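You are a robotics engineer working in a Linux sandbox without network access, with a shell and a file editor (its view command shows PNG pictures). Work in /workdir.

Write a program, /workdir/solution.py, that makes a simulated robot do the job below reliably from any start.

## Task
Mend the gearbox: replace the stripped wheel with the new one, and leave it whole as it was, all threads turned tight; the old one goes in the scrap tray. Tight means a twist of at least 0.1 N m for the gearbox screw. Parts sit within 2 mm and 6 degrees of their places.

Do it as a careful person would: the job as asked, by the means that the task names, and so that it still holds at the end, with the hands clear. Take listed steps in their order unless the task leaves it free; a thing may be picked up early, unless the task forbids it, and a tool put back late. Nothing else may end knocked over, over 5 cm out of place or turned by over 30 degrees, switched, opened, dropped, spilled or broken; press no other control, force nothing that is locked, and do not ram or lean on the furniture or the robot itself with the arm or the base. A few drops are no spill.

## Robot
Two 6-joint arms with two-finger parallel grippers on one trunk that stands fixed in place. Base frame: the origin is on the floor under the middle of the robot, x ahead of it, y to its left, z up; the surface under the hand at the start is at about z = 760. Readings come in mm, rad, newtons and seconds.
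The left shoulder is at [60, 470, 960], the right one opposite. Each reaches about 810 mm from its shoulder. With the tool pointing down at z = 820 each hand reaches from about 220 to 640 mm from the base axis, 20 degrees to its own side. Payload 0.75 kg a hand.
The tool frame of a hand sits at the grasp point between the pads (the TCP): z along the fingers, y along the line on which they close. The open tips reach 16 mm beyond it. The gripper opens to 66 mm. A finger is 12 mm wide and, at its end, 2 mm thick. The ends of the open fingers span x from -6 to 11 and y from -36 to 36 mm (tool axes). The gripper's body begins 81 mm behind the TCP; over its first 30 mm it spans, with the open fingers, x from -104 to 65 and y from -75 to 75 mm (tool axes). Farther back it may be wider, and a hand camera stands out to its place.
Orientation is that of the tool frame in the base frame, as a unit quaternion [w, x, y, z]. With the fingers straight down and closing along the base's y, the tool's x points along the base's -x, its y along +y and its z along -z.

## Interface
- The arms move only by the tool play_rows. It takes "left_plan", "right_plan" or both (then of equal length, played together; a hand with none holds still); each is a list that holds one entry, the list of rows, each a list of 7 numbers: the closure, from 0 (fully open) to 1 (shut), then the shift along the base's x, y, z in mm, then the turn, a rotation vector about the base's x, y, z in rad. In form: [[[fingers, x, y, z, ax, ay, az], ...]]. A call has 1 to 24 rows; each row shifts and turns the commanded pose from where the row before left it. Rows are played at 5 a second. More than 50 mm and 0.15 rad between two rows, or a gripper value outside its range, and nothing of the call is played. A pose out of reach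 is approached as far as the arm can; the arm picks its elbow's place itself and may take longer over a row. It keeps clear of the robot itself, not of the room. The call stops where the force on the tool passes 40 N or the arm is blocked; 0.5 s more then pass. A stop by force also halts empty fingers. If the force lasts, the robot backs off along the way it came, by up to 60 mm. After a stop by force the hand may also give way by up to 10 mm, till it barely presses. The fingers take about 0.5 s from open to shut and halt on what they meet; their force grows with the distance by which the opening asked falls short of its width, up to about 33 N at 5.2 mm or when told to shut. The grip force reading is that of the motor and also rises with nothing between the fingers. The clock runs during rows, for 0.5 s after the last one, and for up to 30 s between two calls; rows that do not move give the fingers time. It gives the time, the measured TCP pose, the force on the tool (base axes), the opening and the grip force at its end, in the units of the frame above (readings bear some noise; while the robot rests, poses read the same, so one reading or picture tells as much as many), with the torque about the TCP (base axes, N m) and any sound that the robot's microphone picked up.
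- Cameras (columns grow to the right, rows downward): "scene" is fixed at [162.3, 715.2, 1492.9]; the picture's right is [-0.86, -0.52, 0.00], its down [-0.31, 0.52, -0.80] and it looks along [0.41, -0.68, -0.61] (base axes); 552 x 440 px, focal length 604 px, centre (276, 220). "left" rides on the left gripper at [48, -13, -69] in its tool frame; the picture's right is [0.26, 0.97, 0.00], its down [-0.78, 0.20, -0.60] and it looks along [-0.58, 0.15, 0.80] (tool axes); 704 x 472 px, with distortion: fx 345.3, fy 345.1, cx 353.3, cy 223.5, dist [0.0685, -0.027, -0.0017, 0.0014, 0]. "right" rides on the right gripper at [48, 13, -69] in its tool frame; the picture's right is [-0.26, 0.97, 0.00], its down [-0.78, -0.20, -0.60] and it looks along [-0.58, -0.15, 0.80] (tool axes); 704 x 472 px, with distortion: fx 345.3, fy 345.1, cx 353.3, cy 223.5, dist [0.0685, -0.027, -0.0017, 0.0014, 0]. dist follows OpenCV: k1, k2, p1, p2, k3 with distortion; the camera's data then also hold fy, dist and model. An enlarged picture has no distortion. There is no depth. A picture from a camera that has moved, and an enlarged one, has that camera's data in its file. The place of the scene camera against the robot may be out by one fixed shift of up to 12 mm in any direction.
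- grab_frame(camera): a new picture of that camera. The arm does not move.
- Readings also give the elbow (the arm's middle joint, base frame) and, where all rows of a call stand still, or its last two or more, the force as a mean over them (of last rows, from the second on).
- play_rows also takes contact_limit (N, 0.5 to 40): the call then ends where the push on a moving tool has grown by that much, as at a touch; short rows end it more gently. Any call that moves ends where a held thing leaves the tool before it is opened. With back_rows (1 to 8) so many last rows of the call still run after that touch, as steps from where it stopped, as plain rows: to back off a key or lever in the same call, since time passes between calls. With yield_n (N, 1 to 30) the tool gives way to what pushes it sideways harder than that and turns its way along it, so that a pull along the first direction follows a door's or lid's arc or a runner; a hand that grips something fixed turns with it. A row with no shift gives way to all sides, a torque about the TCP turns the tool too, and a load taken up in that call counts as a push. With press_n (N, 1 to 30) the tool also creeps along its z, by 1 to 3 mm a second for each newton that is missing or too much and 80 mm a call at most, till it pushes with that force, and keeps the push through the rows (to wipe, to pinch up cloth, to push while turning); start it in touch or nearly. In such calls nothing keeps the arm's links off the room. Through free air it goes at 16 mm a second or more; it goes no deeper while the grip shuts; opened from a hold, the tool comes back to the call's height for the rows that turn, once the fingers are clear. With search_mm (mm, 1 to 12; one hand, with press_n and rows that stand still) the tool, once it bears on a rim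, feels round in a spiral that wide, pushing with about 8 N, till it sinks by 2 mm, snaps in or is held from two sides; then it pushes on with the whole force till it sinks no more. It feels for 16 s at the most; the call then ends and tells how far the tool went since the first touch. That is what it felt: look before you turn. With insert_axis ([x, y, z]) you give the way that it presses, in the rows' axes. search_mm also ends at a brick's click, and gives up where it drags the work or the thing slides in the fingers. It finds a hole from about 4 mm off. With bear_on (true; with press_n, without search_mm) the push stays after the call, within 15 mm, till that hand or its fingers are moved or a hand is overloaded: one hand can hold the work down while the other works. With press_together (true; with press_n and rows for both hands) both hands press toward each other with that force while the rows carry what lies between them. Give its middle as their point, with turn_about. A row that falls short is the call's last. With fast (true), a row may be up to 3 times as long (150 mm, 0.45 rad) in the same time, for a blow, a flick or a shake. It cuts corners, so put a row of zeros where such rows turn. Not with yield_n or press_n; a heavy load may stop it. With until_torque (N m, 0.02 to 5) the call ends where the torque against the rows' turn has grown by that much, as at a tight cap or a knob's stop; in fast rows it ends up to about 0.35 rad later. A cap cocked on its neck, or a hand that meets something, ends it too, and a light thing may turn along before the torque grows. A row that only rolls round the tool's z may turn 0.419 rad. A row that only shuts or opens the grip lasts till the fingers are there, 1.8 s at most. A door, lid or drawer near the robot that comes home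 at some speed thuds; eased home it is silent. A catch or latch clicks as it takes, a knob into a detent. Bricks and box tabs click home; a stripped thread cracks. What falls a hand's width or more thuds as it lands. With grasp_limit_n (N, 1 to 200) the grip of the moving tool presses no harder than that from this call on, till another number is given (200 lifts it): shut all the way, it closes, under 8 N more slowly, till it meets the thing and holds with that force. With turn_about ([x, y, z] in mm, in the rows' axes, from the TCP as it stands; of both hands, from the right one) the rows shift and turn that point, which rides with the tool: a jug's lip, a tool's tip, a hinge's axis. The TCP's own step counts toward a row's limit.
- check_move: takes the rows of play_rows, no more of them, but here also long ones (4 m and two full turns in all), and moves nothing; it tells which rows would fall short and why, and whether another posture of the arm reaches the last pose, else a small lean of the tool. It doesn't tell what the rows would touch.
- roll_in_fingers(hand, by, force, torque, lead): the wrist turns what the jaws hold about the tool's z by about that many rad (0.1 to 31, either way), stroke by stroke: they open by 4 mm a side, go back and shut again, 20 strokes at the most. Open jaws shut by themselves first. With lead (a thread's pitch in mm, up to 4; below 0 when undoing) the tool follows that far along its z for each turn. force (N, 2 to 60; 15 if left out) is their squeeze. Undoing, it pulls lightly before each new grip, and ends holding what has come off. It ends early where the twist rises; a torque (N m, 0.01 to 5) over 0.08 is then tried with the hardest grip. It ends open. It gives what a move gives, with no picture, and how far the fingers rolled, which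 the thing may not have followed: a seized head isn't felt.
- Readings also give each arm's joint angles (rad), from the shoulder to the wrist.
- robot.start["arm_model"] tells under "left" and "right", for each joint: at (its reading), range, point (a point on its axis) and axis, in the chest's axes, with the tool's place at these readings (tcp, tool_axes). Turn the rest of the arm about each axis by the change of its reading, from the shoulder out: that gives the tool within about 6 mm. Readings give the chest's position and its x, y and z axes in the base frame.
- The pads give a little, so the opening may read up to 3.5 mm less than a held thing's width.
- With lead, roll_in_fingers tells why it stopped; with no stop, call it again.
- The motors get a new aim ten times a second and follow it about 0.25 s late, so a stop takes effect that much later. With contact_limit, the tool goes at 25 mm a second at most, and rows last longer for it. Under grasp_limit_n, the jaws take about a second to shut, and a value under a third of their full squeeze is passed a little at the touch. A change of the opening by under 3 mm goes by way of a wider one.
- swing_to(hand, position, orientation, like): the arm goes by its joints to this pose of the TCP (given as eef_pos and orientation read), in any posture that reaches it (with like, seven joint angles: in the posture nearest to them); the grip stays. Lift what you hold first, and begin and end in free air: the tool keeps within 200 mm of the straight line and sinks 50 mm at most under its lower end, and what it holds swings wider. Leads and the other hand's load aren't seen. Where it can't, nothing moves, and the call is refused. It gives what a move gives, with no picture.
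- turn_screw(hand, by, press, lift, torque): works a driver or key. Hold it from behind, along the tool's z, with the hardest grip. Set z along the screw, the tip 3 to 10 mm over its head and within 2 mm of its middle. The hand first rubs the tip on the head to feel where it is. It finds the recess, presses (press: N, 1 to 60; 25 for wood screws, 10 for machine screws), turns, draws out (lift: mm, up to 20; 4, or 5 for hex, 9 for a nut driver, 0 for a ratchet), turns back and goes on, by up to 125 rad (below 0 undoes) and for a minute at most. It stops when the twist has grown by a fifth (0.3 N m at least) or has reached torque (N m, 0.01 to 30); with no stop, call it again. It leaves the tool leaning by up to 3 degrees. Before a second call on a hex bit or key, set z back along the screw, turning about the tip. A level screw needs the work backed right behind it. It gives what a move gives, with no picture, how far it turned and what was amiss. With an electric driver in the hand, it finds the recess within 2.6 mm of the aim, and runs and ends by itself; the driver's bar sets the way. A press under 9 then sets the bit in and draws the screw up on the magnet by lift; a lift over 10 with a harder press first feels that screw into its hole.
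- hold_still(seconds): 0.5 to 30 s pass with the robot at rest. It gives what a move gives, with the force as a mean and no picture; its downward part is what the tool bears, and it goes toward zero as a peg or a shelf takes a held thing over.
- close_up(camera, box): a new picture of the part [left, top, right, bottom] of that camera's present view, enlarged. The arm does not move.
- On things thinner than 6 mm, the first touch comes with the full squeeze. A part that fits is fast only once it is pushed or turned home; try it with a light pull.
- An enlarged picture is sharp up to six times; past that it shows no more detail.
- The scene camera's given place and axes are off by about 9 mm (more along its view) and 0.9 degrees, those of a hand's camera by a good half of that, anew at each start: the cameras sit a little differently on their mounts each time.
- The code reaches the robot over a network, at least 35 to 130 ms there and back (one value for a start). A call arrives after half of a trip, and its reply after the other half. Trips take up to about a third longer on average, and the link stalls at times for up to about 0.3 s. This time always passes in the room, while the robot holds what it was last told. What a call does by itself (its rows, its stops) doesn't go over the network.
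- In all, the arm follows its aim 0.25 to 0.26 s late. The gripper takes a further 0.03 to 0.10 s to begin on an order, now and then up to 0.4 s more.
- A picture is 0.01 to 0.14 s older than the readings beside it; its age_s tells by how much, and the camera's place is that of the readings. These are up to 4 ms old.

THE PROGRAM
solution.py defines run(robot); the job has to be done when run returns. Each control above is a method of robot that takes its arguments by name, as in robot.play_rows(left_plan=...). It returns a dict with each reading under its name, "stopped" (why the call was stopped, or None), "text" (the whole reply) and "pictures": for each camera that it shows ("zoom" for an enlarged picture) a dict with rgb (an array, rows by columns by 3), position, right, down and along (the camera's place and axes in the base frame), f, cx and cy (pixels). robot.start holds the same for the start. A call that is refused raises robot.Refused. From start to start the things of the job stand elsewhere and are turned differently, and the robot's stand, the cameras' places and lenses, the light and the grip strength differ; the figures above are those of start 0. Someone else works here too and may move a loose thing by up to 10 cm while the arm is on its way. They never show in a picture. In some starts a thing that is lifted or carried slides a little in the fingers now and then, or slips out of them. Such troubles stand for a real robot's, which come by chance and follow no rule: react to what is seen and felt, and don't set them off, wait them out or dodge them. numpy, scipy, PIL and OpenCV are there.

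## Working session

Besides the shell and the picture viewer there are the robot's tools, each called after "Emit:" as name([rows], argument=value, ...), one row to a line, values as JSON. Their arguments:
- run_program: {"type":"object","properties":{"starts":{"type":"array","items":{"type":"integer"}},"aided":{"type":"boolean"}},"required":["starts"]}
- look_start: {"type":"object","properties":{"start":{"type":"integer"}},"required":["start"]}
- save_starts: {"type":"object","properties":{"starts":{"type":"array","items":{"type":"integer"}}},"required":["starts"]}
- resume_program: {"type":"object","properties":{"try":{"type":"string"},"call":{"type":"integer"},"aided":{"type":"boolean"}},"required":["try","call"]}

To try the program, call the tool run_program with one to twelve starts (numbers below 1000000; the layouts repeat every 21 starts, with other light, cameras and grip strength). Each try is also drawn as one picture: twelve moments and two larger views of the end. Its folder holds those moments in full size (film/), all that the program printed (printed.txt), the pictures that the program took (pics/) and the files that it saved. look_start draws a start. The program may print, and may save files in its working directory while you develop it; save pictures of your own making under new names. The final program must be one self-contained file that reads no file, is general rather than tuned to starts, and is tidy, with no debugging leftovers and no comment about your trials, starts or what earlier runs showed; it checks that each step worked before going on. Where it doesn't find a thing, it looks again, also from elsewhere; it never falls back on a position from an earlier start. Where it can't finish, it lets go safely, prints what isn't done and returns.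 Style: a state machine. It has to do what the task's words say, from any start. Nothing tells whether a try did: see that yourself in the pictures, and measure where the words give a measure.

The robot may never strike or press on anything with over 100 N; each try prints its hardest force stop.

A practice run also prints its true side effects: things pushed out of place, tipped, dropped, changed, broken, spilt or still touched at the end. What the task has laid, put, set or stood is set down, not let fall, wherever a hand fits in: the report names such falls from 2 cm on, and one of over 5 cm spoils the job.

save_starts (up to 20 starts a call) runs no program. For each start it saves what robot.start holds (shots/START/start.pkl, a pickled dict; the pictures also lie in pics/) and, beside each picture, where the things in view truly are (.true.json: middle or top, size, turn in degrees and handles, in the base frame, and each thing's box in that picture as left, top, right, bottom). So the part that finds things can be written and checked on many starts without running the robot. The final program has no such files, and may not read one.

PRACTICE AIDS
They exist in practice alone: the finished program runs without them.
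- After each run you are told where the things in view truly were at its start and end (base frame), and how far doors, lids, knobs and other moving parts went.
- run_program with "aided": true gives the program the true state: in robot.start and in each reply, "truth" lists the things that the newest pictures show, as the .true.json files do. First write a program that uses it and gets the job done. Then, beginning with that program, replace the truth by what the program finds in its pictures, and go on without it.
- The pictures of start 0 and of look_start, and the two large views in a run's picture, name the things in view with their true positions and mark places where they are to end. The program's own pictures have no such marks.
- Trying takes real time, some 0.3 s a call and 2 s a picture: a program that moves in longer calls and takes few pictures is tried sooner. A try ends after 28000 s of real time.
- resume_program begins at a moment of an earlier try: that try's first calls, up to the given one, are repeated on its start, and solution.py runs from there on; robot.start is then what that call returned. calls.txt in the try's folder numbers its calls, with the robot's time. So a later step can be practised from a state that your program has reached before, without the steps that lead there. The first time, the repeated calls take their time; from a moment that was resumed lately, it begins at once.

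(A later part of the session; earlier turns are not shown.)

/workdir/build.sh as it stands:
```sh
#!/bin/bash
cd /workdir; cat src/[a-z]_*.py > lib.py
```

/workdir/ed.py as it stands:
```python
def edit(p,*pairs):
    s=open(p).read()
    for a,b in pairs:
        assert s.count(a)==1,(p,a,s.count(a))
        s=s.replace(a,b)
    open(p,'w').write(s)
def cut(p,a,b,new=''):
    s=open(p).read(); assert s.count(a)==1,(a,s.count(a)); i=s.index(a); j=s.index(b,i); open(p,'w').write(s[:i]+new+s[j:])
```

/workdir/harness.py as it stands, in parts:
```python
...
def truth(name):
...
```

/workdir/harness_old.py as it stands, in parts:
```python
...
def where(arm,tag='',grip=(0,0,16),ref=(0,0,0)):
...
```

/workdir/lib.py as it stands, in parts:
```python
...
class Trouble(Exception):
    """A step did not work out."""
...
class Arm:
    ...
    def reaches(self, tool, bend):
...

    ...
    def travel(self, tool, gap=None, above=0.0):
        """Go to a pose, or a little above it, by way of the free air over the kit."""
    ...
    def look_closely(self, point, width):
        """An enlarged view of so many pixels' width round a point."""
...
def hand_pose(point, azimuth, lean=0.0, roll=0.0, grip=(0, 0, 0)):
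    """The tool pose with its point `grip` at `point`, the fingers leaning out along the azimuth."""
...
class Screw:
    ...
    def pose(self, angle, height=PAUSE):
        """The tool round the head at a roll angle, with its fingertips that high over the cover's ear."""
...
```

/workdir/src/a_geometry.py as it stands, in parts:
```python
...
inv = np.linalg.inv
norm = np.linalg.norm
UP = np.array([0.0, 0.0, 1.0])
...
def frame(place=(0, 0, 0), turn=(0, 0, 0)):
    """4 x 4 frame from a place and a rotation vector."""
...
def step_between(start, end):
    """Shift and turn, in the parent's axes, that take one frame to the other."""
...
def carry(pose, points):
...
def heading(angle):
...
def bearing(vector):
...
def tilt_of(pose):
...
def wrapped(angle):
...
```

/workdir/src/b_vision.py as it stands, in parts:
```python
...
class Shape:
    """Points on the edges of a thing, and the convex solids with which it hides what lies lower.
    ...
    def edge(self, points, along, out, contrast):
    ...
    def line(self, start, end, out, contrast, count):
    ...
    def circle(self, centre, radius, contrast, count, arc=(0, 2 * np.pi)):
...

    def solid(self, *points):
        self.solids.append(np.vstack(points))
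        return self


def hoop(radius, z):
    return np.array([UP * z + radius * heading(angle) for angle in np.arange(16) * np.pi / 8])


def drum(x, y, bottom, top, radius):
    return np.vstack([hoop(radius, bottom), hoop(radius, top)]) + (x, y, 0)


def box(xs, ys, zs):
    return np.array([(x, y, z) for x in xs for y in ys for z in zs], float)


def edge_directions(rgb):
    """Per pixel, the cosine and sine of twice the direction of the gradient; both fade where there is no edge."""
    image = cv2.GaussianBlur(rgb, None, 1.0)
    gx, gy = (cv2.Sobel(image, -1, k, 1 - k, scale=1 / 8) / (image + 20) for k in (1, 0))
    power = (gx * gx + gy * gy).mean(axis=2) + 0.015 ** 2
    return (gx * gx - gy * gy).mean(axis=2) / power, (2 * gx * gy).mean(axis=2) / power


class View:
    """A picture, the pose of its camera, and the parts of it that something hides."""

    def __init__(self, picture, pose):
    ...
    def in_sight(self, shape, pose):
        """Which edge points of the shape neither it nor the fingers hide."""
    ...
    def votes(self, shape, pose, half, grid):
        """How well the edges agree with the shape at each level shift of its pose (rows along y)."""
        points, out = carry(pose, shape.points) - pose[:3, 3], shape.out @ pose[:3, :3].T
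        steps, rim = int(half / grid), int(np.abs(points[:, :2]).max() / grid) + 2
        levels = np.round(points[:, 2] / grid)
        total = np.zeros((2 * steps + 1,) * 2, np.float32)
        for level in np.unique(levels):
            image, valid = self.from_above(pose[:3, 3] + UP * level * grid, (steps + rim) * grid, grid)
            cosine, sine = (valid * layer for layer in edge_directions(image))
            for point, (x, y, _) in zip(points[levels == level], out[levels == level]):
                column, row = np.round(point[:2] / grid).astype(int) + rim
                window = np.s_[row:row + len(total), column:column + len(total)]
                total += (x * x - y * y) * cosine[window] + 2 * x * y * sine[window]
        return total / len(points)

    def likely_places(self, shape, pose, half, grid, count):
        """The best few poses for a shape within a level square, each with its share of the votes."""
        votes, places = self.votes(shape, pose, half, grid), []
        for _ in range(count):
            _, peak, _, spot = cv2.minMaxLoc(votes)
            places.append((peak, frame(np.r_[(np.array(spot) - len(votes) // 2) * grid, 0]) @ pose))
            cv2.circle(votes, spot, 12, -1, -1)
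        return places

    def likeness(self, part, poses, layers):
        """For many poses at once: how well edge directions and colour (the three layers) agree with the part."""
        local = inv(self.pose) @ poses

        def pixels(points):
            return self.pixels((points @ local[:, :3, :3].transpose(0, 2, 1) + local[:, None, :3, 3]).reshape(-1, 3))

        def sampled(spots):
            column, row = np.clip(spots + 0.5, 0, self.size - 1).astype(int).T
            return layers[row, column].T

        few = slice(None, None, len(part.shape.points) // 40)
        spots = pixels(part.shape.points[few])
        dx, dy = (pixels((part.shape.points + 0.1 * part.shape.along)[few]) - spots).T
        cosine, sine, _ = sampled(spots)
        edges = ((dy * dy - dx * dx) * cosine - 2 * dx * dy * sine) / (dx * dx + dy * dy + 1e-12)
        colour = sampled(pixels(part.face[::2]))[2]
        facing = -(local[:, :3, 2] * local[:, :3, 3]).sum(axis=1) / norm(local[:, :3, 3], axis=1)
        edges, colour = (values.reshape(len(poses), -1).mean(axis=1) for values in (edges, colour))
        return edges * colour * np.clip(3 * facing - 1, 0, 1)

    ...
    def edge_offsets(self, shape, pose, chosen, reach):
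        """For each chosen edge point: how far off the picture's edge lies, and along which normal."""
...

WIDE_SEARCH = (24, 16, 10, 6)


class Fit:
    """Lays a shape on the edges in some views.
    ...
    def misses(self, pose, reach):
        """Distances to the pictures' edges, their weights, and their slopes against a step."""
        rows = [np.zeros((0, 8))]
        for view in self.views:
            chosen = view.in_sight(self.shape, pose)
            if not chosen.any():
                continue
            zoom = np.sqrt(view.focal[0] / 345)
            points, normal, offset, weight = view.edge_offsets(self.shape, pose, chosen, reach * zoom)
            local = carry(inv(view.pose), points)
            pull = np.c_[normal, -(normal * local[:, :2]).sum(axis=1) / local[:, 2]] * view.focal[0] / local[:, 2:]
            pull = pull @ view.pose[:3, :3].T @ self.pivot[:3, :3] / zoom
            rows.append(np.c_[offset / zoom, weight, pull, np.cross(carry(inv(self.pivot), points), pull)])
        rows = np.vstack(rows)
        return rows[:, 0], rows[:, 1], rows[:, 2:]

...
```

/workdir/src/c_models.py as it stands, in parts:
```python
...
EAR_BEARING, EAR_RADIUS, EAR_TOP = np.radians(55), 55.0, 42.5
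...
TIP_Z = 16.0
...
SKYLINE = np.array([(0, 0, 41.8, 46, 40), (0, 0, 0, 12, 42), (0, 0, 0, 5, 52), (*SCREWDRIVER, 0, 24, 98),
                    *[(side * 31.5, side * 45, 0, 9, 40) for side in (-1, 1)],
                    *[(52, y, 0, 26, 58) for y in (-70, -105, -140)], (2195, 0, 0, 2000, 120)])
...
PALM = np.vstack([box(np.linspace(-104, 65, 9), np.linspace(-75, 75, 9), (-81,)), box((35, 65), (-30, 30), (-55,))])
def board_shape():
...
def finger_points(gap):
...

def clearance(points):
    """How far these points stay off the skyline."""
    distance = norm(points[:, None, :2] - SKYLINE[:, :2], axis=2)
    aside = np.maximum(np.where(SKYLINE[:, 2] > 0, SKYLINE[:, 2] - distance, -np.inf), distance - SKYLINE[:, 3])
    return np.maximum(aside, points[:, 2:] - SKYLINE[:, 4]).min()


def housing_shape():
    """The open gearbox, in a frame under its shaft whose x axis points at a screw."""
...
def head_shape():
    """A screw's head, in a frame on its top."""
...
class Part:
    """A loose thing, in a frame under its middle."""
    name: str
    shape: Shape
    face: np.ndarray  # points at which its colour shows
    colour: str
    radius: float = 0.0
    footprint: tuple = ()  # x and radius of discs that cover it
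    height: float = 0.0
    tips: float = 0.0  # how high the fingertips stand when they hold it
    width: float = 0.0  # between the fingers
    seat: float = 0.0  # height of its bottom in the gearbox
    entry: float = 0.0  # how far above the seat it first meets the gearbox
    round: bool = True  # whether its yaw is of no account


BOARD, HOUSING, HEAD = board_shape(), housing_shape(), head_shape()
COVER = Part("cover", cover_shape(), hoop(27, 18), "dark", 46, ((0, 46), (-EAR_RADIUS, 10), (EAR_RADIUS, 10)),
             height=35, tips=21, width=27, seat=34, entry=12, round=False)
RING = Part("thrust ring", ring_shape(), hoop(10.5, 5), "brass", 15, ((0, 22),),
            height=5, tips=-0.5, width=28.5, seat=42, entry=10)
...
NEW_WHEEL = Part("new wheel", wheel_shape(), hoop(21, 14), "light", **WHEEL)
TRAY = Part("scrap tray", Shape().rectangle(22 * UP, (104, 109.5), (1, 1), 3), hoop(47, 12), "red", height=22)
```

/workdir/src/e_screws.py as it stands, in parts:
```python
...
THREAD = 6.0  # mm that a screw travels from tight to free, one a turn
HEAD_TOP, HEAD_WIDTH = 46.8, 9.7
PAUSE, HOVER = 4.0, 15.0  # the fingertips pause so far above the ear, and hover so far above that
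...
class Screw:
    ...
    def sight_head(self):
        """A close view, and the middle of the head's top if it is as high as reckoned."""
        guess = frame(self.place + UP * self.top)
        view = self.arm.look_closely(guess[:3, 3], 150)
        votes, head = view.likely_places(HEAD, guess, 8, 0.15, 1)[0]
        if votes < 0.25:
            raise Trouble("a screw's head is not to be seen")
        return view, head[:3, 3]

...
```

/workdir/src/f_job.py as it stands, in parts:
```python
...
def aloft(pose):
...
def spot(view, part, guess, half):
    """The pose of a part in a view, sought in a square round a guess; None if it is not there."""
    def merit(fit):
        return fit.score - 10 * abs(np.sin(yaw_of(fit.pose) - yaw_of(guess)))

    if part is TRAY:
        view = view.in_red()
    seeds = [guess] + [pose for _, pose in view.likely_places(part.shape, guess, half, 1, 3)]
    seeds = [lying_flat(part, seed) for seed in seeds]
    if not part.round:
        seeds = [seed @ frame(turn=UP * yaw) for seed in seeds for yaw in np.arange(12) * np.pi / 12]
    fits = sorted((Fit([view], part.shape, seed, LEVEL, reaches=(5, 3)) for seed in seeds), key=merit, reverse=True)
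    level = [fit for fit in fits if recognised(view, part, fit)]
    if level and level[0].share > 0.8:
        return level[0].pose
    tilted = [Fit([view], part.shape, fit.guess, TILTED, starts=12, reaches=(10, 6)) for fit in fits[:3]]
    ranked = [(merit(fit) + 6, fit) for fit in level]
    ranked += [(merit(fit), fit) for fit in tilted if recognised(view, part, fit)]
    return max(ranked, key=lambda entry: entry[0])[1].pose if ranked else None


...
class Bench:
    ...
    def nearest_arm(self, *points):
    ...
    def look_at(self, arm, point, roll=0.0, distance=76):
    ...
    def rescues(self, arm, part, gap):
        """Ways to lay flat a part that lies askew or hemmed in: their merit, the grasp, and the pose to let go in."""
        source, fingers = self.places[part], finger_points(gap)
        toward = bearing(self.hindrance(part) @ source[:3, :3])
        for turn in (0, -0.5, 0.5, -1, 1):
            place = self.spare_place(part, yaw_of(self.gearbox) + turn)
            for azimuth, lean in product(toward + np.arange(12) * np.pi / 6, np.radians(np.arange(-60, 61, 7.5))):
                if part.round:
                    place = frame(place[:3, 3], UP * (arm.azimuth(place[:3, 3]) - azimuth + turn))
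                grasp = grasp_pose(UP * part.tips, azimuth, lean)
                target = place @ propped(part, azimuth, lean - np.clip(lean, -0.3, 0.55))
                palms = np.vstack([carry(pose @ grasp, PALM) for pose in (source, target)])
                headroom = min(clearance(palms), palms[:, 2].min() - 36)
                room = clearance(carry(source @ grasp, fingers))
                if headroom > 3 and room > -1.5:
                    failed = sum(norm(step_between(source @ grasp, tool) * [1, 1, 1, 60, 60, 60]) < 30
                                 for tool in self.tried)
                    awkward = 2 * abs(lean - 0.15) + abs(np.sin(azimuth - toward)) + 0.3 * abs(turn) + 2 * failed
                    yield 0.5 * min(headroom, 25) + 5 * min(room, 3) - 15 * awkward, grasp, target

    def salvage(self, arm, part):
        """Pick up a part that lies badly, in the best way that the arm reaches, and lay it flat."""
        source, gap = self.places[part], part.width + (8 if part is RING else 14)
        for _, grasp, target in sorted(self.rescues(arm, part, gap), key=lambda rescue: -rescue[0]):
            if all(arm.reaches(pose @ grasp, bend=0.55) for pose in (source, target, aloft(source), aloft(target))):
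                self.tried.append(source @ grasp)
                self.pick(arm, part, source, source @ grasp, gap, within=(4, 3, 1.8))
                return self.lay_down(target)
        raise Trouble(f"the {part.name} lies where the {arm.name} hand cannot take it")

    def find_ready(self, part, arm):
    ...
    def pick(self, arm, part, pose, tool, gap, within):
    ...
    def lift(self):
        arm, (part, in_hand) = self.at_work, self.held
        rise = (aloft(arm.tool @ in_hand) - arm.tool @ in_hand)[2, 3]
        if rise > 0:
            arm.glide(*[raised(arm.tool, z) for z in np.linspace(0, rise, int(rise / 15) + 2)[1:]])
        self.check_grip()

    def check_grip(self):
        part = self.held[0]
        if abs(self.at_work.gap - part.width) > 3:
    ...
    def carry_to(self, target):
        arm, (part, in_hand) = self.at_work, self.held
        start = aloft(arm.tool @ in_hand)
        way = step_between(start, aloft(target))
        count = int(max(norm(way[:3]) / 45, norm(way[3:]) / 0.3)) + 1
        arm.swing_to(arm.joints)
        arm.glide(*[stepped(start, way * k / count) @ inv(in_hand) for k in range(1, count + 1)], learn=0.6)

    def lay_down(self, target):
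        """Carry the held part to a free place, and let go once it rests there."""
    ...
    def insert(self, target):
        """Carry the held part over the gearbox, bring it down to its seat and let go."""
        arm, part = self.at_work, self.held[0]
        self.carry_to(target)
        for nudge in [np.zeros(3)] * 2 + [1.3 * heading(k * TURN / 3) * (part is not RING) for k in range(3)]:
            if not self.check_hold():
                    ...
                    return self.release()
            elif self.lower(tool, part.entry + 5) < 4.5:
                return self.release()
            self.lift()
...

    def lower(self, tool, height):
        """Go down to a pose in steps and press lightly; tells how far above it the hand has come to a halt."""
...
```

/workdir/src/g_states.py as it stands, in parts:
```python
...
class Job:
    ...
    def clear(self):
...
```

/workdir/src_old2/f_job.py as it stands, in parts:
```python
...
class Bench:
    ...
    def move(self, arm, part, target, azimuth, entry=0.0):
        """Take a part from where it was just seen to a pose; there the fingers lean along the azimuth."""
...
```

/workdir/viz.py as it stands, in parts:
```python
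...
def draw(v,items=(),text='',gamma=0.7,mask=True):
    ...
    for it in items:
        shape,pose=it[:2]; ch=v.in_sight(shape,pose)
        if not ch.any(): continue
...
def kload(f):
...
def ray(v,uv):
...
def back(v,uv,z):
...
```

View /workdir/v/m.png

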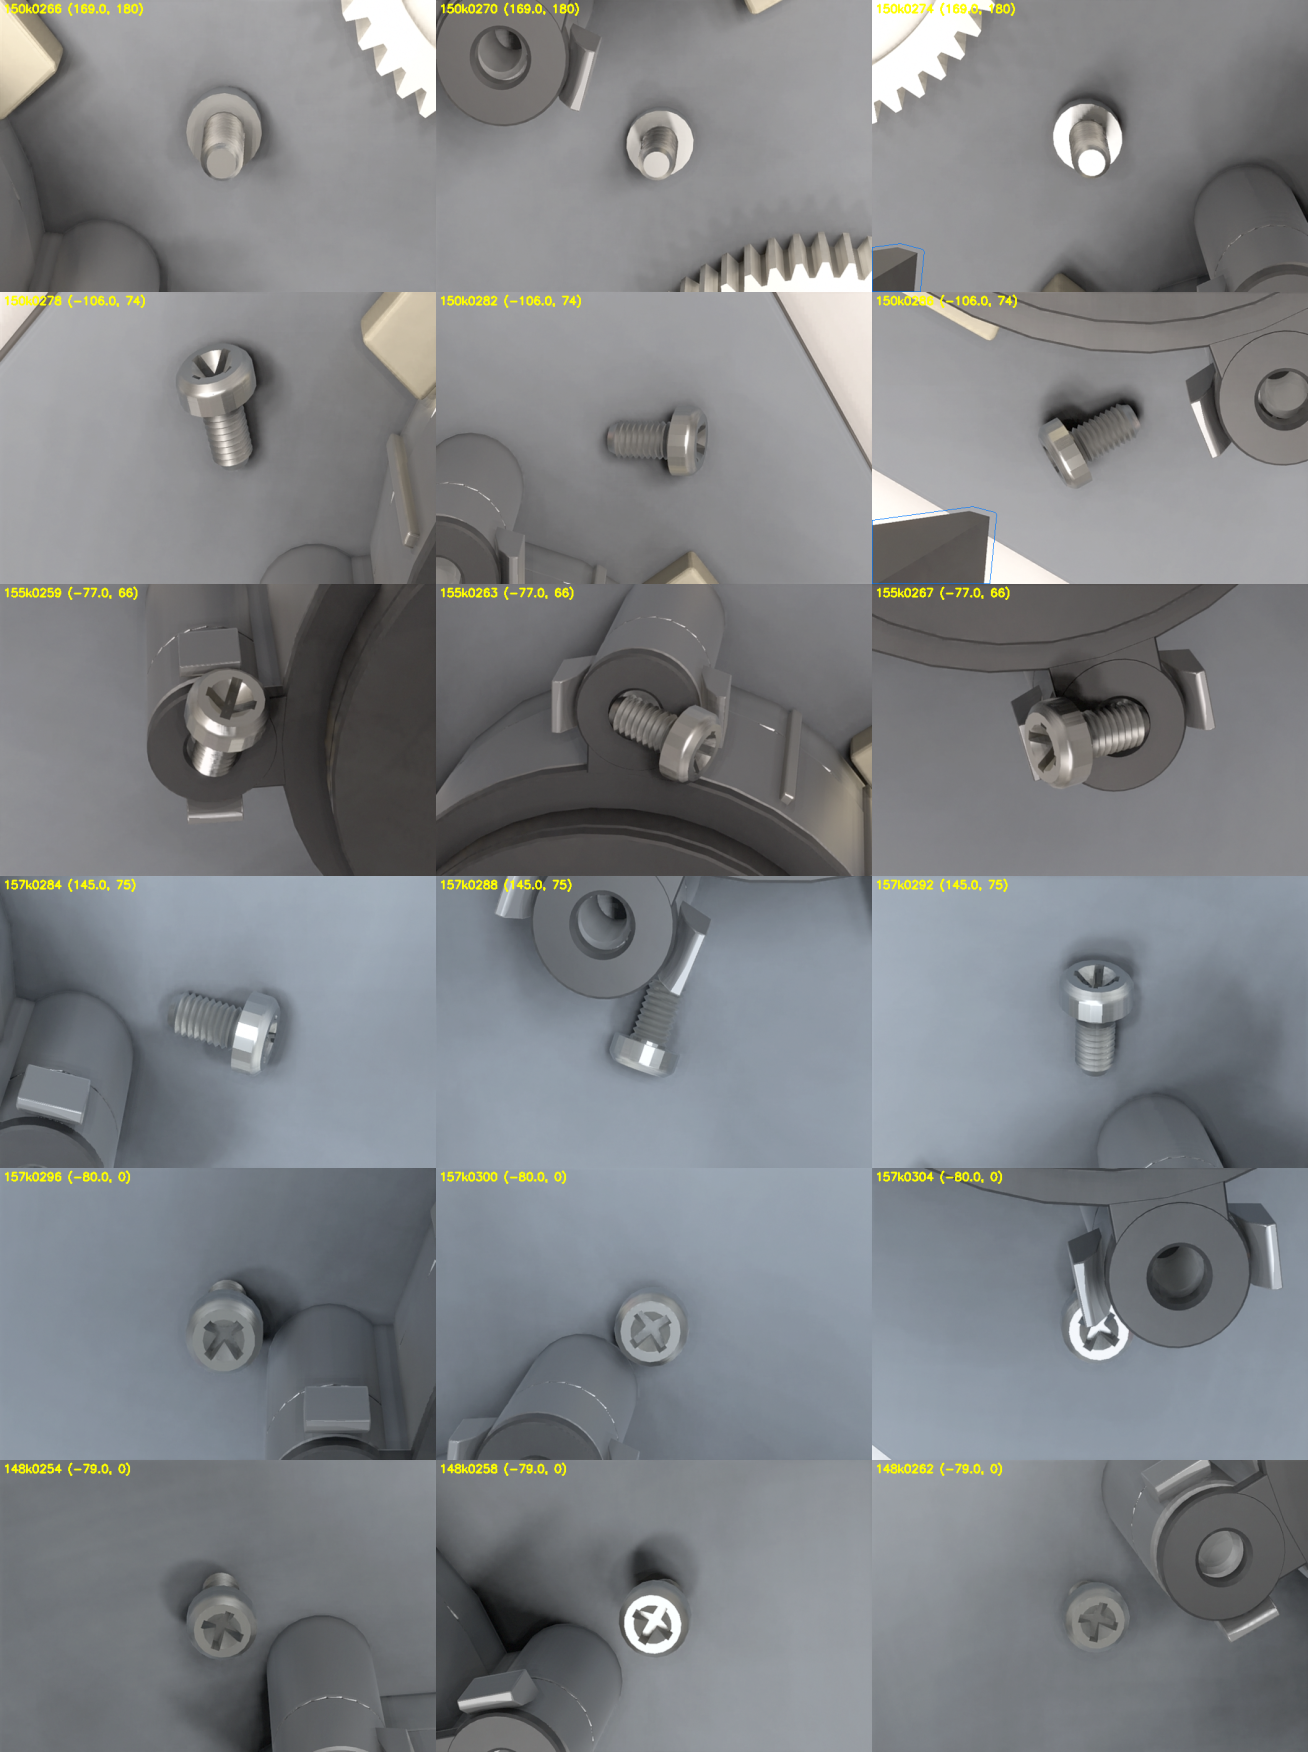

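```bash
cd /workdir && python3 - <<'E'
from ed import edit
edit('src/b_vision.py',
("""    def solid(self, *points):
        self.solids.append(np.vstack(points))
        return self

""","""    def solid(self, *points):
        self.solids.append(np.vstack(points))
        return self

    def seen_from(self, eye):
        return self


class Turned(Shape):
    \"\"\"A thing turned about its z axis, given by the heights and radii of its rims; its edges depend on the eye.\"\"\"

    def __init__(self, rims):
        super().__init__()
        self.rims = np.array(rims)
        for z, radius in rims:
            self.circle(z * UP, radius, (0, 0), int(6 * radius))

    def seen_from(self, eye):
        whole = copy(self)
        for (low, radius), (high, next_radius) in zip(self.rims, self.rims[1:]):
            for out in (heading(bearing(eye) + side * np.pi / 2) for side in (-1, 1) if radius == next_radius):
                whole.line(low * UP + radius * out, high * UP + radius * out, out, (0, 0), int(2 * (high - low)))
        rays = whole.points[:, None] + np.arange(0.5, 16, 0.5)[:, None] * eye / norm(eye)
        radii = np.interp(rays[..., 2], *self.rims.T, left=0, right=0)
        seen = np.all(norm(rays[..., :2], axis=2) > radii - 0.2, axis=1)
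        return Shape().edge(whole.points[seen], whole.along[seen], whole.out[seen], (0, 0))

"""),
("""        points, out = carry(pose, shape.points) - pose[:3, 3], shape.out @ pose[:3, :3].T
""","""        shape, ray = shape.seen_from(carry(inv(pose), self.pose[:3, 3])), pose[:3, 3] - self.pose[:3, 3]
        points, along = carry(pose, shape.points) - pose[:3, 3], shape.along @ pose[:3, :3].T
        out = np.cross(along - along[:, 2:] * ray / ray[2], UP)
        out /= norm(out, axis=1)[:, None] + 1e-9
"""),
("""            chosen = view.in_sight(self.shape, pose)
""","""            shape = self.shape.seen_from(carry(inv(pose), view.pose[:3, 3]))
            chosen = view.in_sight(shape, pose)
"""),
("view.edge_offsets(self.shape, pose, chosen, reach * zoom)","view.edge_offsets(shape, pose, chosen, reach * zoom)"))
edit('viz.py',("shape,pose=it[:2]; ch=","shape,pose=it[:2]; shape=shape.seen_from(carry(inv(pose),v.pose[:3,3])); ch="))
E
./build.sh; cat > m22.py <<'E'
from viz import *
import glob,time
from scipy.optimize import minimize
def cases():
    for r in ('150','155','157','148','149'):
        fs=sorted(glob.glob(f'runs/052_start{r}/k*close.pkl'))
        for i in range(0,len(fs),3): yield r,[kload(f) for f in fs[i:i+3]]
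RIMS=[(0,1.9),(1,2.9),(10.49,2.9),(10.5,5.5),(13.6,5.5),(14.8,4.5)]
def attitude(c,tilt,az): return frame(c,tilt*np.cross(UP,heading(az)))@frame(-7.4*UP)
if __name__=='__main__':
  S=Turned(RIMS); ims=[]; out=[]
  for r,vs in cases():
    c,yaw,tilt=vs[0].truth[0]; t=time.time()
    fits=[Fit(vs,S,attitude(c,np.radians(tilt),az),[2,2,2,.15,.15,.001],pivot=attitude(c,np.radians(tilt),az)@frame(10*UP),starts=4,reaches=(12,8,5)) for az in (np.arange(12)*np.pi/6 if 0<tilt<180 else [0])]
    x=max(fits,key=lambda f:f.score); out.append(x.pose)
    print(r,c,tilt,'->',carry(x.pose,7.4*UP),'tilt %.0f'%np.degrees(tilt_of(x.pose)),'score %.0f n %d share %.2f'%(x.score,x.count,x.share),'%.1fs'%(time.time()-t))
    ims+=[draw(v,[(S,x.pose)])[100:374,200:504] for v in vs]
  pickle.dump(out,open('screw_poses.pkl','wb'))
  while len(ims)%6: ims.append(ims[0]*0)
  cv2.imwrite('v/m.png',np.vstack([np.hstack(ims[i:i+6]) for i in range(0,len(ims),6)]))
E
python3 m22.py
```

```text
150 [17. 75.  7.] 180 -> [16.83 75.21  5.71] tilt 179 score 73 n 326 share 0.80 0.4s
150 [-64. -34.   4.] 74 -> [-63.98 -33.66   3.32] tilt 75 score 32 n 289 share 0.75 3.9s
155 [-33. -43.  45.] 66 -> [-33.56 -43.23  45.16] tilt 69 score 23 n 251 share 0.68 3.6s
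157 [34. 67.  4.] 75 -> [34.27 67.03  4.1 ] tilt 74 score 15 n 248 share 0.64 3.6s
157 [-48. -53.   7.] 0 -> [-47.49 -52.9    7.35] tilt 1 score 5 n 178 share 0.61 0.3s
148 [-34. -64.   7.] 0 -> [-34.14 -64.33   7.88] tilt 1 score 17 n 205 share 0.70 0.3s
149 [-34. -59.   7.] 0 -> [-33.61 -58.48   7.44] tilt 2 score 25 n 206 share 0.70 0.3s
```

View /workdir/v/m.png

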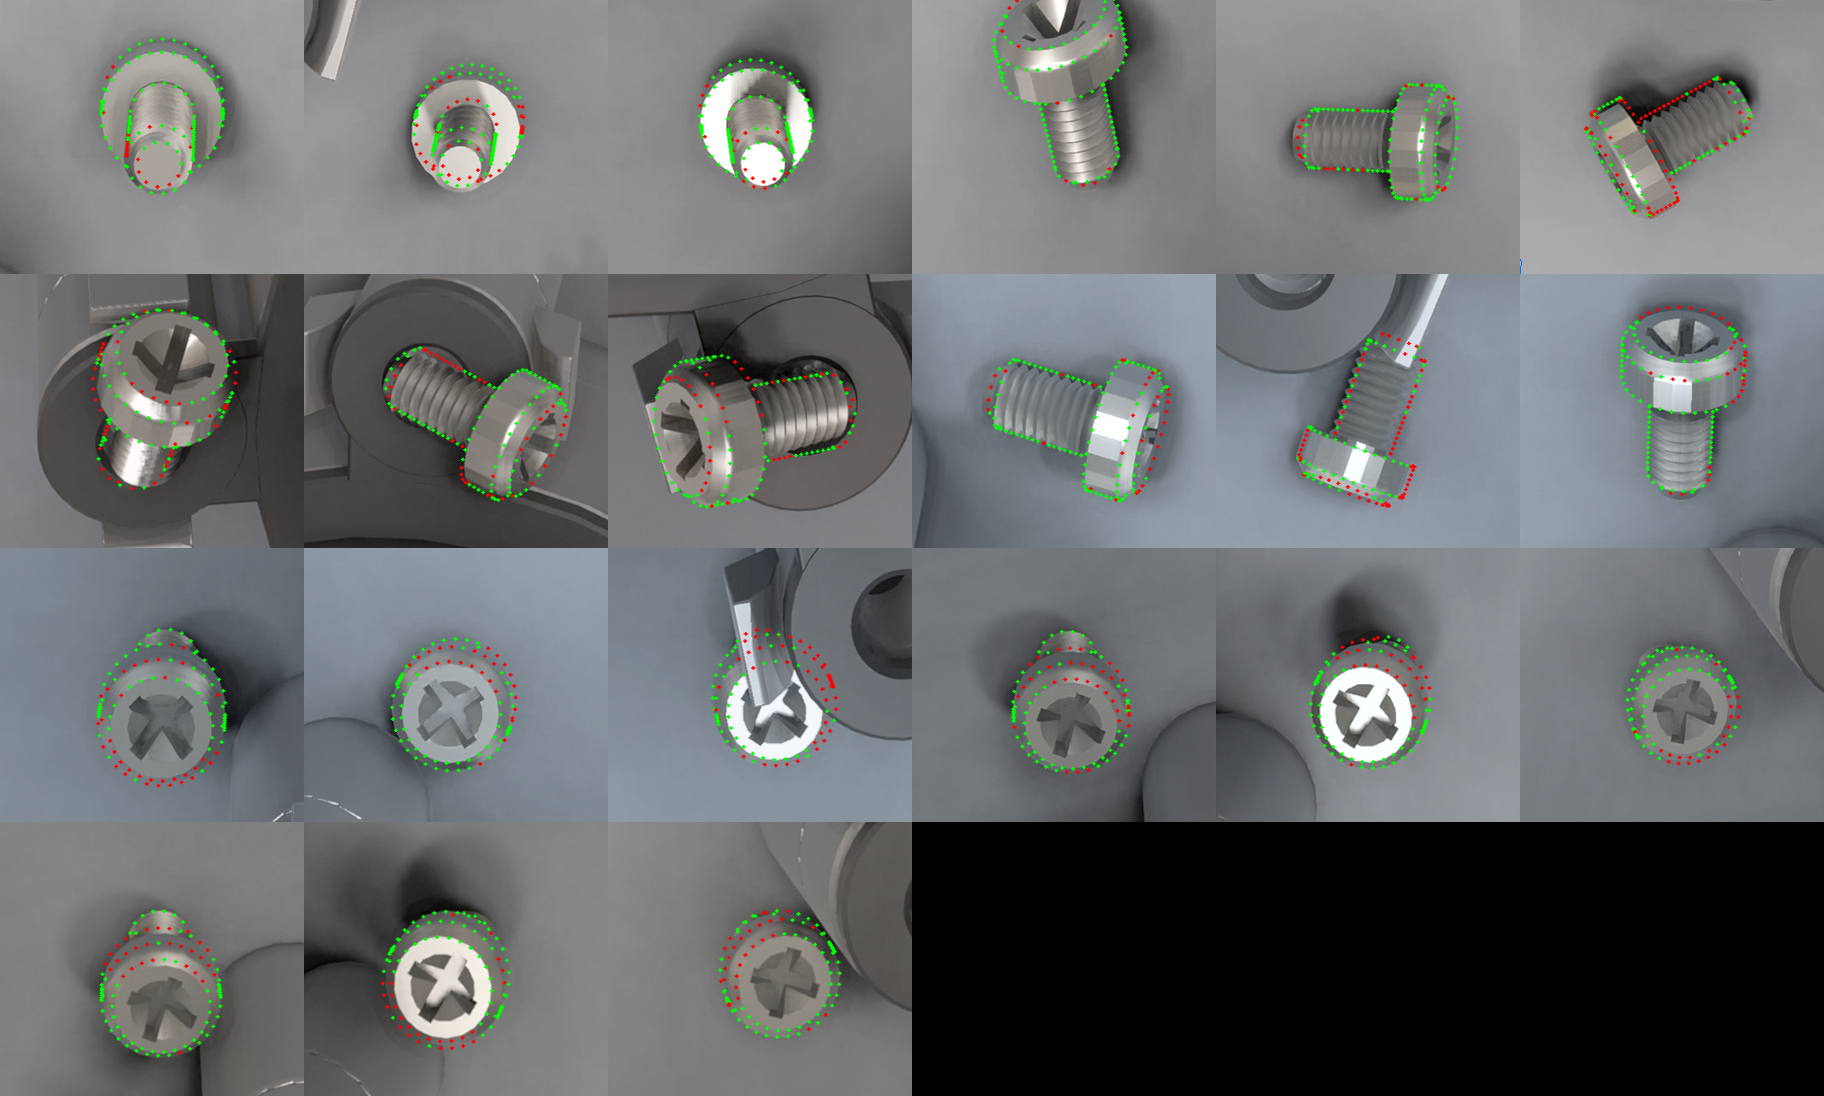

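```bash
cd /workdir && cat > m23.py <<'E'
from viz import *
import glob,time,sys
from m22 import attitude
RIMS=[(0,1.9),(1,2.9),(10.49,2.9),(10.5,5.5),(13.4,5.4),(14.79,4.5),(14.8,3.25)]
S=Turned(RIMS)
def rests(point,tilts):
    for tilt in tilts:
        for az in (np.arange(16)*np.pi/8 if 0<tilt<3 else [0]):
            p=frame(turn=tilt*np.cross(UP,heading(az)))@frame(-7.4*UP)
            yield frame(point-UP*carry(p,S.points)[:,2].min())@p
grid=float(sys.argv[1])
for r in ('150','155','157','148','149'):
    for f in sorted(glob.glob(f'runs/052_start{r}/k*wide.pkl')):
        v=kload(f); t=time.time()
        tr=min(v.truth,key=lambda t:norm(t[0][:2]-v.ear[:2]))
        if tr[0][2]>30 and tr[2]<10: continue
        if tr[0][2]>30: c=[p for g in rests(v.ear+UP*40,(0,.6,1.15)) for p in v.likely_places(S,g,12,grid,1)]
        else: c=[p for g in rests(v.ear*1.25,(0,1.3,np.pi)) for p in v.likely_places(S,g,40,grid,2)]
        c.sort(key=lambda p:-p[0]); d=[norm(carry(p[1],7.4*UP)-tr[0]) for p in c]
        good=[i for i in range(len(c)) if d[i]<3.5 and abs(np.degrees(tilt_of(c[i][1]))-tr[2])<20]
        print(r,f[-13:-9],tr[2],'rank',good[:2],'votes %.2f'%(c[good[0]][0] if good else 0),'near',[i for i in range(len(c)) if d[i]<8][:2],'best other %.2f'%next((c[i][0] for i in range(len(c)) if d[i]>8),0),'%.1fs'%(time.time()-t))
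E
python3 m23.py 0.5
```

```text
150 0265 180 rank [0] votes 0.67 near [0, 1] best other 0.51 9.3s
150 0269 180 rank [1] votes 0.68 near [0, 1] best other 0.63 6.9s
150 0273 180 rank [0] votes 0.68 near [0, 2] best other 0.64 7.2s
150 0277 74 rank [2, 8] votes 0.39 near [0, 2] best other 0.41 7.6s
150 0281 74 rank [2, 7] votes 0.41 near [1, 2] best other 0.44 6.9s
150 0285 74 rank [4, 6] votes 0.44 near [1, 4] best other 0.62 7.1s
155 0258 66 rank [3, 5] votes 0.54 near [0, 1] best other 0.42 3.7s
155 0262 66 rank [0, 21] votes 0.55 near [0, 3] best other 0.51 3.5s
155 0266 66 rank [1, 9] votes 0.40 near [0, 1] best other 0.32 3.6s
157 0283 75 rank [] votes 0.00 near [0, 1] best other 0.47 7.2s
157 0287 75 rank [] votes 0.00 near [3] best other 0.71 7.6s
157 0291 75 rank [3, 30] votes 0.47 near [3, 27] best other 0.55 7.3s
157 0295 0 rank [3] votes 0.43 near [0, 3] best other 0.47 8.0s
157 0299 0 rank [0] votes 0.65 near [0, 1] best other 0.55 6.8s
157 0303 0 rank [1] votes 0.47 near [1, 30] best other 0.67 7.1s
148 0253 0 rank [0] votes 0.47 near [0, 3] best other 0.42 7.6s
148 0257 0 rank [0] votes 0.81 near [0, 3] best other 0.55 7.1s
148 0261 0 rank [0] votes 0.72 near [0, 1] best other 0.51 6.7s
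149 0243 0 rank [0] votes 0.57 near [0, 1] best other 0.46 7.3s
149 0247 0 rank [0] votes 0.84 near [0, 3] best other 0.57 7.0s
149 0251 0 rank [1] votes 0.54 near [1, 2] best other 0.60 6.8s
```

```bash
cd /workdir && git mv 2>/dev/null; mv src/g_states.py src/h_states.py; rm -f src/g_states.py; python3 - <<'E'
from ed import edit,cut
cut('src/b_vision.py',"    def likely_places(","    def likeness(")
edit('src/b_vision.py',("""WIDE_SEARCH = (24, 16, 10, 6)
""",'''def likely_places(views, shape, pose, half, grid, count=1):
    """The best few poses for a shape within a level square, each with its share of the votes."""
    votes, places = np.mean([view.votes(shape, pose, half, grid) for view in views], axis=0), []
    for _ in range(count):
        _, peak, _, spot = cv2.minMaxLoc(votes)
        places.append((peak, frame(np.r_[(np.array(spot) - len(votes) // 2) * grid, 0]) @ pose))
        cv2.circle(votes, spot, 12, -1, -1)
    return places


WIDE_SEARCH = (24, 16, 10, 6)
'''))
edit('src/e_screws.py',("view.likely_places(HEAD, guess, 8, 0.15, 1)[0]","likely_places([view], HEAD, guess, 8, 0.15)[0]"),
 ("HEAD_TOP, HEAD_WIDTH = 46.8, 9.7","HEAD_TOP, HEAD_WIDTH = 46.8, SCREW.width"))
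edit('src/c_models.py',
("""def clearance(points):
    \"\"\"How far these points stay off the skyline.\"\"\"
    distance = norm(points[:, None, :2] - SKYLINE[:, :2], axis=2)
    aside = np.maximum(np.where(SKYLINE[:, 2] > 0, SKYLINE[:, 2] - distance, -np.inf), distance - SKYLINE[:, 3])
    return np.maximum(aside, points[:, 2:] - SKYLINE[:, 4]).min()
""","""def clearance(points, tubes=SKYLINE):
    \"\"\"How far these points stay off the tubes.\"\"\"
    distance = norm(points[:, None, :2] - tubes[:, :2], axis=2)
    aside = np.maximum(np.where(tubes[:, 2] > 0, tubes[:, 2] - distance, -np.inf), distance - tubes[:, 3])
    return np.maximum(aside, points[:, 2:] - tubes[:, 4]).min()
"""),
("""TRAY = Part(""","""SCREW = Part("screw", Turned([(0, 1.9), (1, 2.9), (10.49, 2.9), (10.5, 5.5), (13.4, 5.5), (14.79, 4.5), (14.8, 3.25)]),
             height=15, tips=9.5, width=9.7, seat=38, entry=4.5)
TRAY = Part("""),
("""    face: np.ndarray  # points at which its colour shows
    colour: str
""","""    face: np.ndarray = None  # points at which its colour shows
    colour: str = ""
"""),
("""BOARD, HOUSING, HEAD = board_shape(), housing_shape(), head_shape()
""","""BOARD, HOUSING, HEAD = board_shape(), housing_shape(), head_shape()
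EAR = Shape().circle(EAR_TOP * UP, 8.8, (0, 0), 40).circle(EAR_TOP * UP, 4.1, (0, 0), 24)
"""))
edit('src/f_job.py',("view.likely_places(part.shape, guess, half, 1, 3)","likely_places([view], part.shape, guess, half, 1, 3)"),
("""        self.check_grip()
        view = arm.look_closely(""","""        self.check_grip()
        if part is SCREW:  # the fingers hide it
            return True
        view = arm.look_closely("""),
("""        start = aloft(arm.tool @ in_hand)
        way =""","""        if part is SCREW:
            return arm.travel(aloft(target) @ inv(in_hand))
        start = aloft(arm.tool @ in_hand)
        way ="""),
("self.lower(tool, part.entry + 5) < 4.5:","self.lower(tool, part.entry + 5) < min(4.5, part.entry / 2):"))
open('src/g_strays.py','w').write('''

# ---------------------------------------------------------------- a screw that a falling cover has knocked out

LYING, TOPPLING = 1.3, 1.95  # tilts of a screw on its side, and of one that falls on its side when let go
SCREW_MIDDLE, SCREW_GRIP, SCREW_GAP = 7.4 * UP, 11.7 * UP, 17.0
SCREW_LOOKOUTS = np.array([(45, 65, 0), (-50, -60, 0), (-65, 20, 0), (-40, 110, 0), (30, 140, 0), (-40, 190, 0),
                           (110, 30, 0), (-40, -140, 0)], float)
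SPARE_SPOTS = np.array([(-62, -88, 0), (-65, 45, 0), (20, 105, 0), (85, 70, 0)], float)
# Tubes as in the skyline: the cover, its ears between their clips, the blocks of the cradle, the board's posts.
COVERED = [(0, 0, 0, 46, 43), (0, 0, 0, 41, 52), (0, 0, 0, 14, 69), (31.5, 45, 0, 12, 42.5), (-31.5, -45, 0, 12, 42.5),
           (-54, -5, 0, 10, 9), (-9.5, 53, 0, 10, 9), (-45, -130, 0, 8, 15), (105, 120, 0, 9, 12)]


def resting(point, tilt, toward):
    """The pose of a screw that rests at a point, its head tipped toward a bearing about its own y axis."""
    pose = frame(turn=UP * toward) @ frame(turn=(0, tilt, 0)) @ frame(-SCREW_MIDDLE)
    return frame(point - UP * carry(pose, SCREW.shape.points)[:, 2].min()) @ pose


def spot_screw(views, point, half, tilts):
    """The pose of a screw that rests at one of these tilts in a level square round a point; None if there is none."""
    guesses = [resting(point, tilt, toward) for tilt in tilts
               for toward in (np.arange(12) * np.pi / 6 if 0 < tilt < np.pi else [0])]
    seeds = [seed for guess in guesses for _, seed in likely_places(views, SCREW.shape, guess, half, 0.5, 2)]
    fit = max((Fit(views, SCREW.shape, seed, [2, 2, 2, .2, .2, .01], pivot=seed @ frame(SCREW_GRIP), reaches=(10, 7, 5))
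               for seed in seeds), key=lambda fit: fit.score)
    return fit.pose if fit.share > 0.55 and fit.count > 100 else None


class Stray:
    """Looks whether a screw stands in its ear of the closed gearbox, and if not, finds it and puts it back."""

    def __init__(self, bench, screw):
        self.bench, self.screw = bench, screw
        self.tubes = np.vstack([SKYLINE, COVERED, (*bench.places[NEW_WHEEL][:2, 3], 0, 37, NEW_WHEEL.height)])

    def look_round(self, arm, point, width):
        """Enlarged views of a place from three sides, all facing the gearbox."""
        views = []
        for roll in np.clip(wrapped(bearing(-point) - arm.azimuth(point)), -1.5, 1.5) + np.array([-1, 0, 1]):
            self.bench.look_at(arm, point, roll, distance=100)
            views.append(arm.look_closely(point, width))
        return views

    def find(self, last):
        """The screw's pose, in its ear or on the board, and the arm that has seen it."""
        arm, ear = self.screw.arm, self.screw.place
        views = self.look_round(arm, ear + UP * EAR_TOP, 150)
        ear = self.screw.place = Fit(views, EAR, frame(ear), [2, 2, .01, .01, .01, .01], starts=8).pose[:3, 3] * [1, 1, 0]
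        pose = spot_screw(views, ear + UP * (SCREW.seat + 1), 14, (0, 0.6, 1.15))
        for point in [last] + sorted(SCREW_LOOKOUTS, key=lambda point: norm(point - last)):
            if pose is not None:
                return pose, arm
            arm = self.bench.nearest_arm(point, ear)
            pose = spot_screw(self.look_round(arm, point, 300), point, 45, (0, LYING, np.pi))
        raise Trouble("a screw is nowhere to be seen")

    def room(self, tool):
        """How much room the hand has at a pose, as a merit; None if it has none."""
        fingers, palm = carry(tool, finger_points(SCREW_GAP)), carry(tool, PALM)
        room, headroom = clearance(fingers, self.tubes), min(clearance(palm, self.tubes), palm[:, 2].min() - 8)
        if room > 0 and headroom > 8 and fingers[:, 2].min() > -1:
            return 2 * min(room, 4) + 0.3 * min(headroom, 40) - 20 * (1 + tool[2, 2])
        return None

    def targets(self, arm):
        """Poses to take the screw to, each with its merit: its ear, or else a place where it lies better."""
        for toward in np.arange(12) * np.pi / 6:
            yield 100, frame(self.screw.place + UP * SCREW.seat, UP * toward)
            for spot, tilt in product(SPARE_SPOTS, (LYING, TOPPLING)):
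                if clearance(spot[None], self.tubes) > 18:
                    merit = -30 * np.cos(toward - arm.azimuth(spot)) - 20 * tilt - 0.1 * norm(spot - self.screw.place)
                    yield merit, resting(spot + UP, tilt, toward)

    def moves(self, arm, source):
        """Ways to take the screw by its head and bring it on: their merit, the grasp, and the pose to let go in."""
        targets, steepest = list(self.targets(arm)), bearing(source[2, :3])
        for azimuth, lean in product(np.arange(12) * np.pi / 6, np.radians(np.arange(-170, 171, 10))):
            grasp = hand_pose(SCREW_GRIP, steepest + azimuth, lean, grip=(4, 0, TIP_Z - 2.2))
            room = self.room(source @ grasp)
            if room is not None:
                room -= 30 * (abs((source @ grasp)[2, 1]) + self.bench.times_tried(source @ grasp))
                for (merit, target), side in product(targets, (0, np.pi)):
                    target = target @ frame(turn=UP * (side - steepest - azimuth))
                    room_there = self.room(target @ grasp)
                    if room_there is not None:
                        yield merit + room + room_there, grasp, target

    def put_back(self):
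        bench, last = self.bench, self.screw.place * 1.3
        for _ in range(6):
            source, arm = self.find(last)
            if tilt_of(source) < 0.25 and norm(source[:3, 3] - self.screw.place - UP * SCREW.seat) < 3:
                return
            grasp, target = bench.best_move(arm, source, self.moves(arm, source))
            bench.pick(arm, SCREW, source, source @ grasp, SCREW_GAP, within=(2, 2, 1.5))
            last = target[:3, 3] * [1, 1, 0]
            if tilt_of(target) < 0.1:
                bench.insert(target)
            else:
                bench.lay_down(target)
        raise Trouble("a screw does not stay in its ear")
''')
edit('src/f_job.py',("""                    failed = sum(norm(step_between(source @ grasp, tool) * [1, 1, 1, 60, 60, 60]) < 30
                                 for tool in self.tried)
""","""                    failed = self.times_tried(source @ grasp)
"""),
("""    def salvage(self, arm, part):
        \"\"\"Pick up a part that lies badly, in the best way that the arm reaches, and lay it flat.\"\"\"
        source, gap = self.places[part], part.width + (8 if part is RING else 14)
        for _, grasp, target in sorted(self.rescues(arm, part, gap), key=lambda rescue: -rescue[0]):
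            if all(arm.reaches(pose @ grasp, bend=0.55) for pose in (source, target, aloft(source), aloft(target))):
                self.tried.append(source @ grasp)
                self.pick(arm, part, source, source @ grasp, gap, within=(4, 3, 1.8))
                return self.lay_down(target)
        raise Trouble(f"the {part.name} lies where the {arm.name} hand cannot take it")
""","""    def times_tried(self, tool):
        return sum(norm(step_between(tool, other) * [1, 1, 1, 60, 60, 60]) < 30 for other in self.tried)

    def best_move(self, arm, source, moves):
        \"\"\"The grasp and the target of the best of these moves that the arm reaches.\"\"\"
        for _, grasp, target in sorted(moves, key=lambda move: -move[0]):
            if all(arm.reaches(pose @ grasp, bend=0.55) for pose in (source, target, aloft(source), aloft(target))):
                self.tried.append(source @ grasp)
                return grasp, target
        raise Trouble(f"it lies where the {arm.name} hand cannot take it")

    def salvage(self, arm, part):
        \"\"\"Pick up a part that lies badly and lay it flat.\"\"\"
        source, gap = self.places[part], part.width + (8 if part is RING else 14)
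        grasp, target = self.best_move(arm, source, self.rescues(arm, part, gap))
        self.pick(arm, part, source, source @ grasp, gap, within=(4, 3, 1.8))
        self.lay_down(target)
"""))
E
cat build.sh; ./build.sh; cat > m24.py <<'E'
from viz import *
import glob,time,sys,lib
FITS=[]
old=Fit.__init__
def init(s,*a,**k): old(s,*a,**k); FITS.append(s)
Fit.__init__=init
for r in sys.argv[1:]:
    fs=sorted(glob.glob(f'runs/052_start{r}/k*wide.pkl'))
    for i in (0,3):
        vs=[kload(f) for f in fs[i:i+3]]; ear=vs[0].ear
        tr=min(vs[0].truth+vs[1].truth,key=lambda t:norm(t[0][:2]-ear[:2]))
        e=Fit(vs,EAR,frame(ear),[2,2,.01,.01,.01,.01],starts=8)
        print(r,i,'truth',tr,'ear',e.pose[:2,3]-ear[:2],'%.2f'%e.share)
        for point,half,tilts in ((ear+UP*39,14,(0,.6,1.15)),(ear*1.3,45,(0,LYING,np.pi))):
            FITS.clear(); t=time.time(); p=spot_screw(vs,point,half,tilts); x=max(FITS,key=lambda f:f.score)
            print('    ',p is not None,carry(x.pose,SCREW_MIDDLE),'t%.0f'%np.degrees(tilt_of(x.pose)),'score %.0f n %d share %.2f'%(x.score,x.count,x.share),'%.0fs'%(time.time()-t))
E
export OMP_NUM_THREADS=1; (python3 m24.py 150 155 148 > v/a.txt &  python3 m24.py 157 149 > v/b.txt; wait); cat v/a.txt v/b.txt
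```

```text
#!/bin/bash
cd /workdir; cat src/[a-z]_*.py > lib.py
150 0 truth (array([17., 75.,  7.]), 169.0, 180) ear [-0.54  1.86] 0.81
     False [39.31 44.2  45.51] t64 score -17 n 197 share 0.45 26s
     True [17.02 75.48  6.23] t178 score 111 n 347 share 0.87 40s
150 3 truth (array([-64., -34.,   4.]), -106.0, 74) ear [1.59 0.83] 0.44
     False [-30.58 -44.53  43.94] t66 score -12 n 226 share 0.52 13s
     True [-64.24 -33.82   3.48] t73 score 59 n 322 share 0.74 24s
155 0 truth (array([32., 44., 46.]), -146.0, 0) ear [ 0.36 -1.33] 0.54
     True [32.15 44.06 45.58] t1 score 22 n 237 share 0.65 15s
     False [-3.93 50.94  7.18] t70 score 5 n 204 share 0.47 22s
155 3 truth (array([-33., -43.,  45.]), -77.0, 66) ear [-1.13  0.44] 0.59
     True [-33.2  -42.64  44.36] t66 score 29 n 266 share 0.64 12s
     False [-32.68 -16.37   5.68] t90 score -13 n 147 share 0.34 22s
148 0 truth (array([33., 55., 51.]), -153.0, 0) ear [-0.39  0.2 ] 0.73
     True [33.52 54.58 47.99] t6 score 25 n 225 share 0.62 12s
     False [48.15 43.9   9.24] t175 score -18 n 191 share 0.48 21s
148 3 truth (array([-34., -64.,   7.]), -79.0, 0) ear [ 0.64 -0.33] 0.81
     True [-41.   -32.01  43.21] t75 score 8 n 269 share 0.62 12s
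     True [-32.62 -65.52   7.36] t173 score 18 n 246 share 0.61 21s
157 0 truth (array([34., 67.,  4.]), 145.0, 75) ear [-0.65  0.56] 0.73
     False [33.84 41.32 45.07] t60 score -3 n 233 share 0.54 26s
     True [34.7  67.01  3.24] t74 score 50 n 279 share 0.64 41s
157 3 truth (array([-48., -53.,   7.]), -80.0, 0) ear [-1.21  0.5 ] 0.75
     False [-36.02 -33.49  44.17] t63 score -10 n 198 share 0.46 13s
     False [-45.61 -54.4    7.05] t171 score 18 n 216 share 0.53 24s
149 0 truth (array([37., 44., 51.]), -135.0, 0) ear [-0.63 -0.56] 0.67
     False [37.02 48.71 47.16] t32 score -3 n 174 share 0.47 15s
     False [58.33 27.36  4.66] t69 score -10 n 179 share 0.44 22s
149 3 truth (array([-34., -59.,   7.]), 7.0, 0) ear [ 0.15 -0.66] 0.69
     False [-41.25 -32.3   43.16] t72 score -3 n 231 share 0.53 12s
     True [-31.96 -57.48   8.66] t177 score 35 n 266 share 0.66 22s
```

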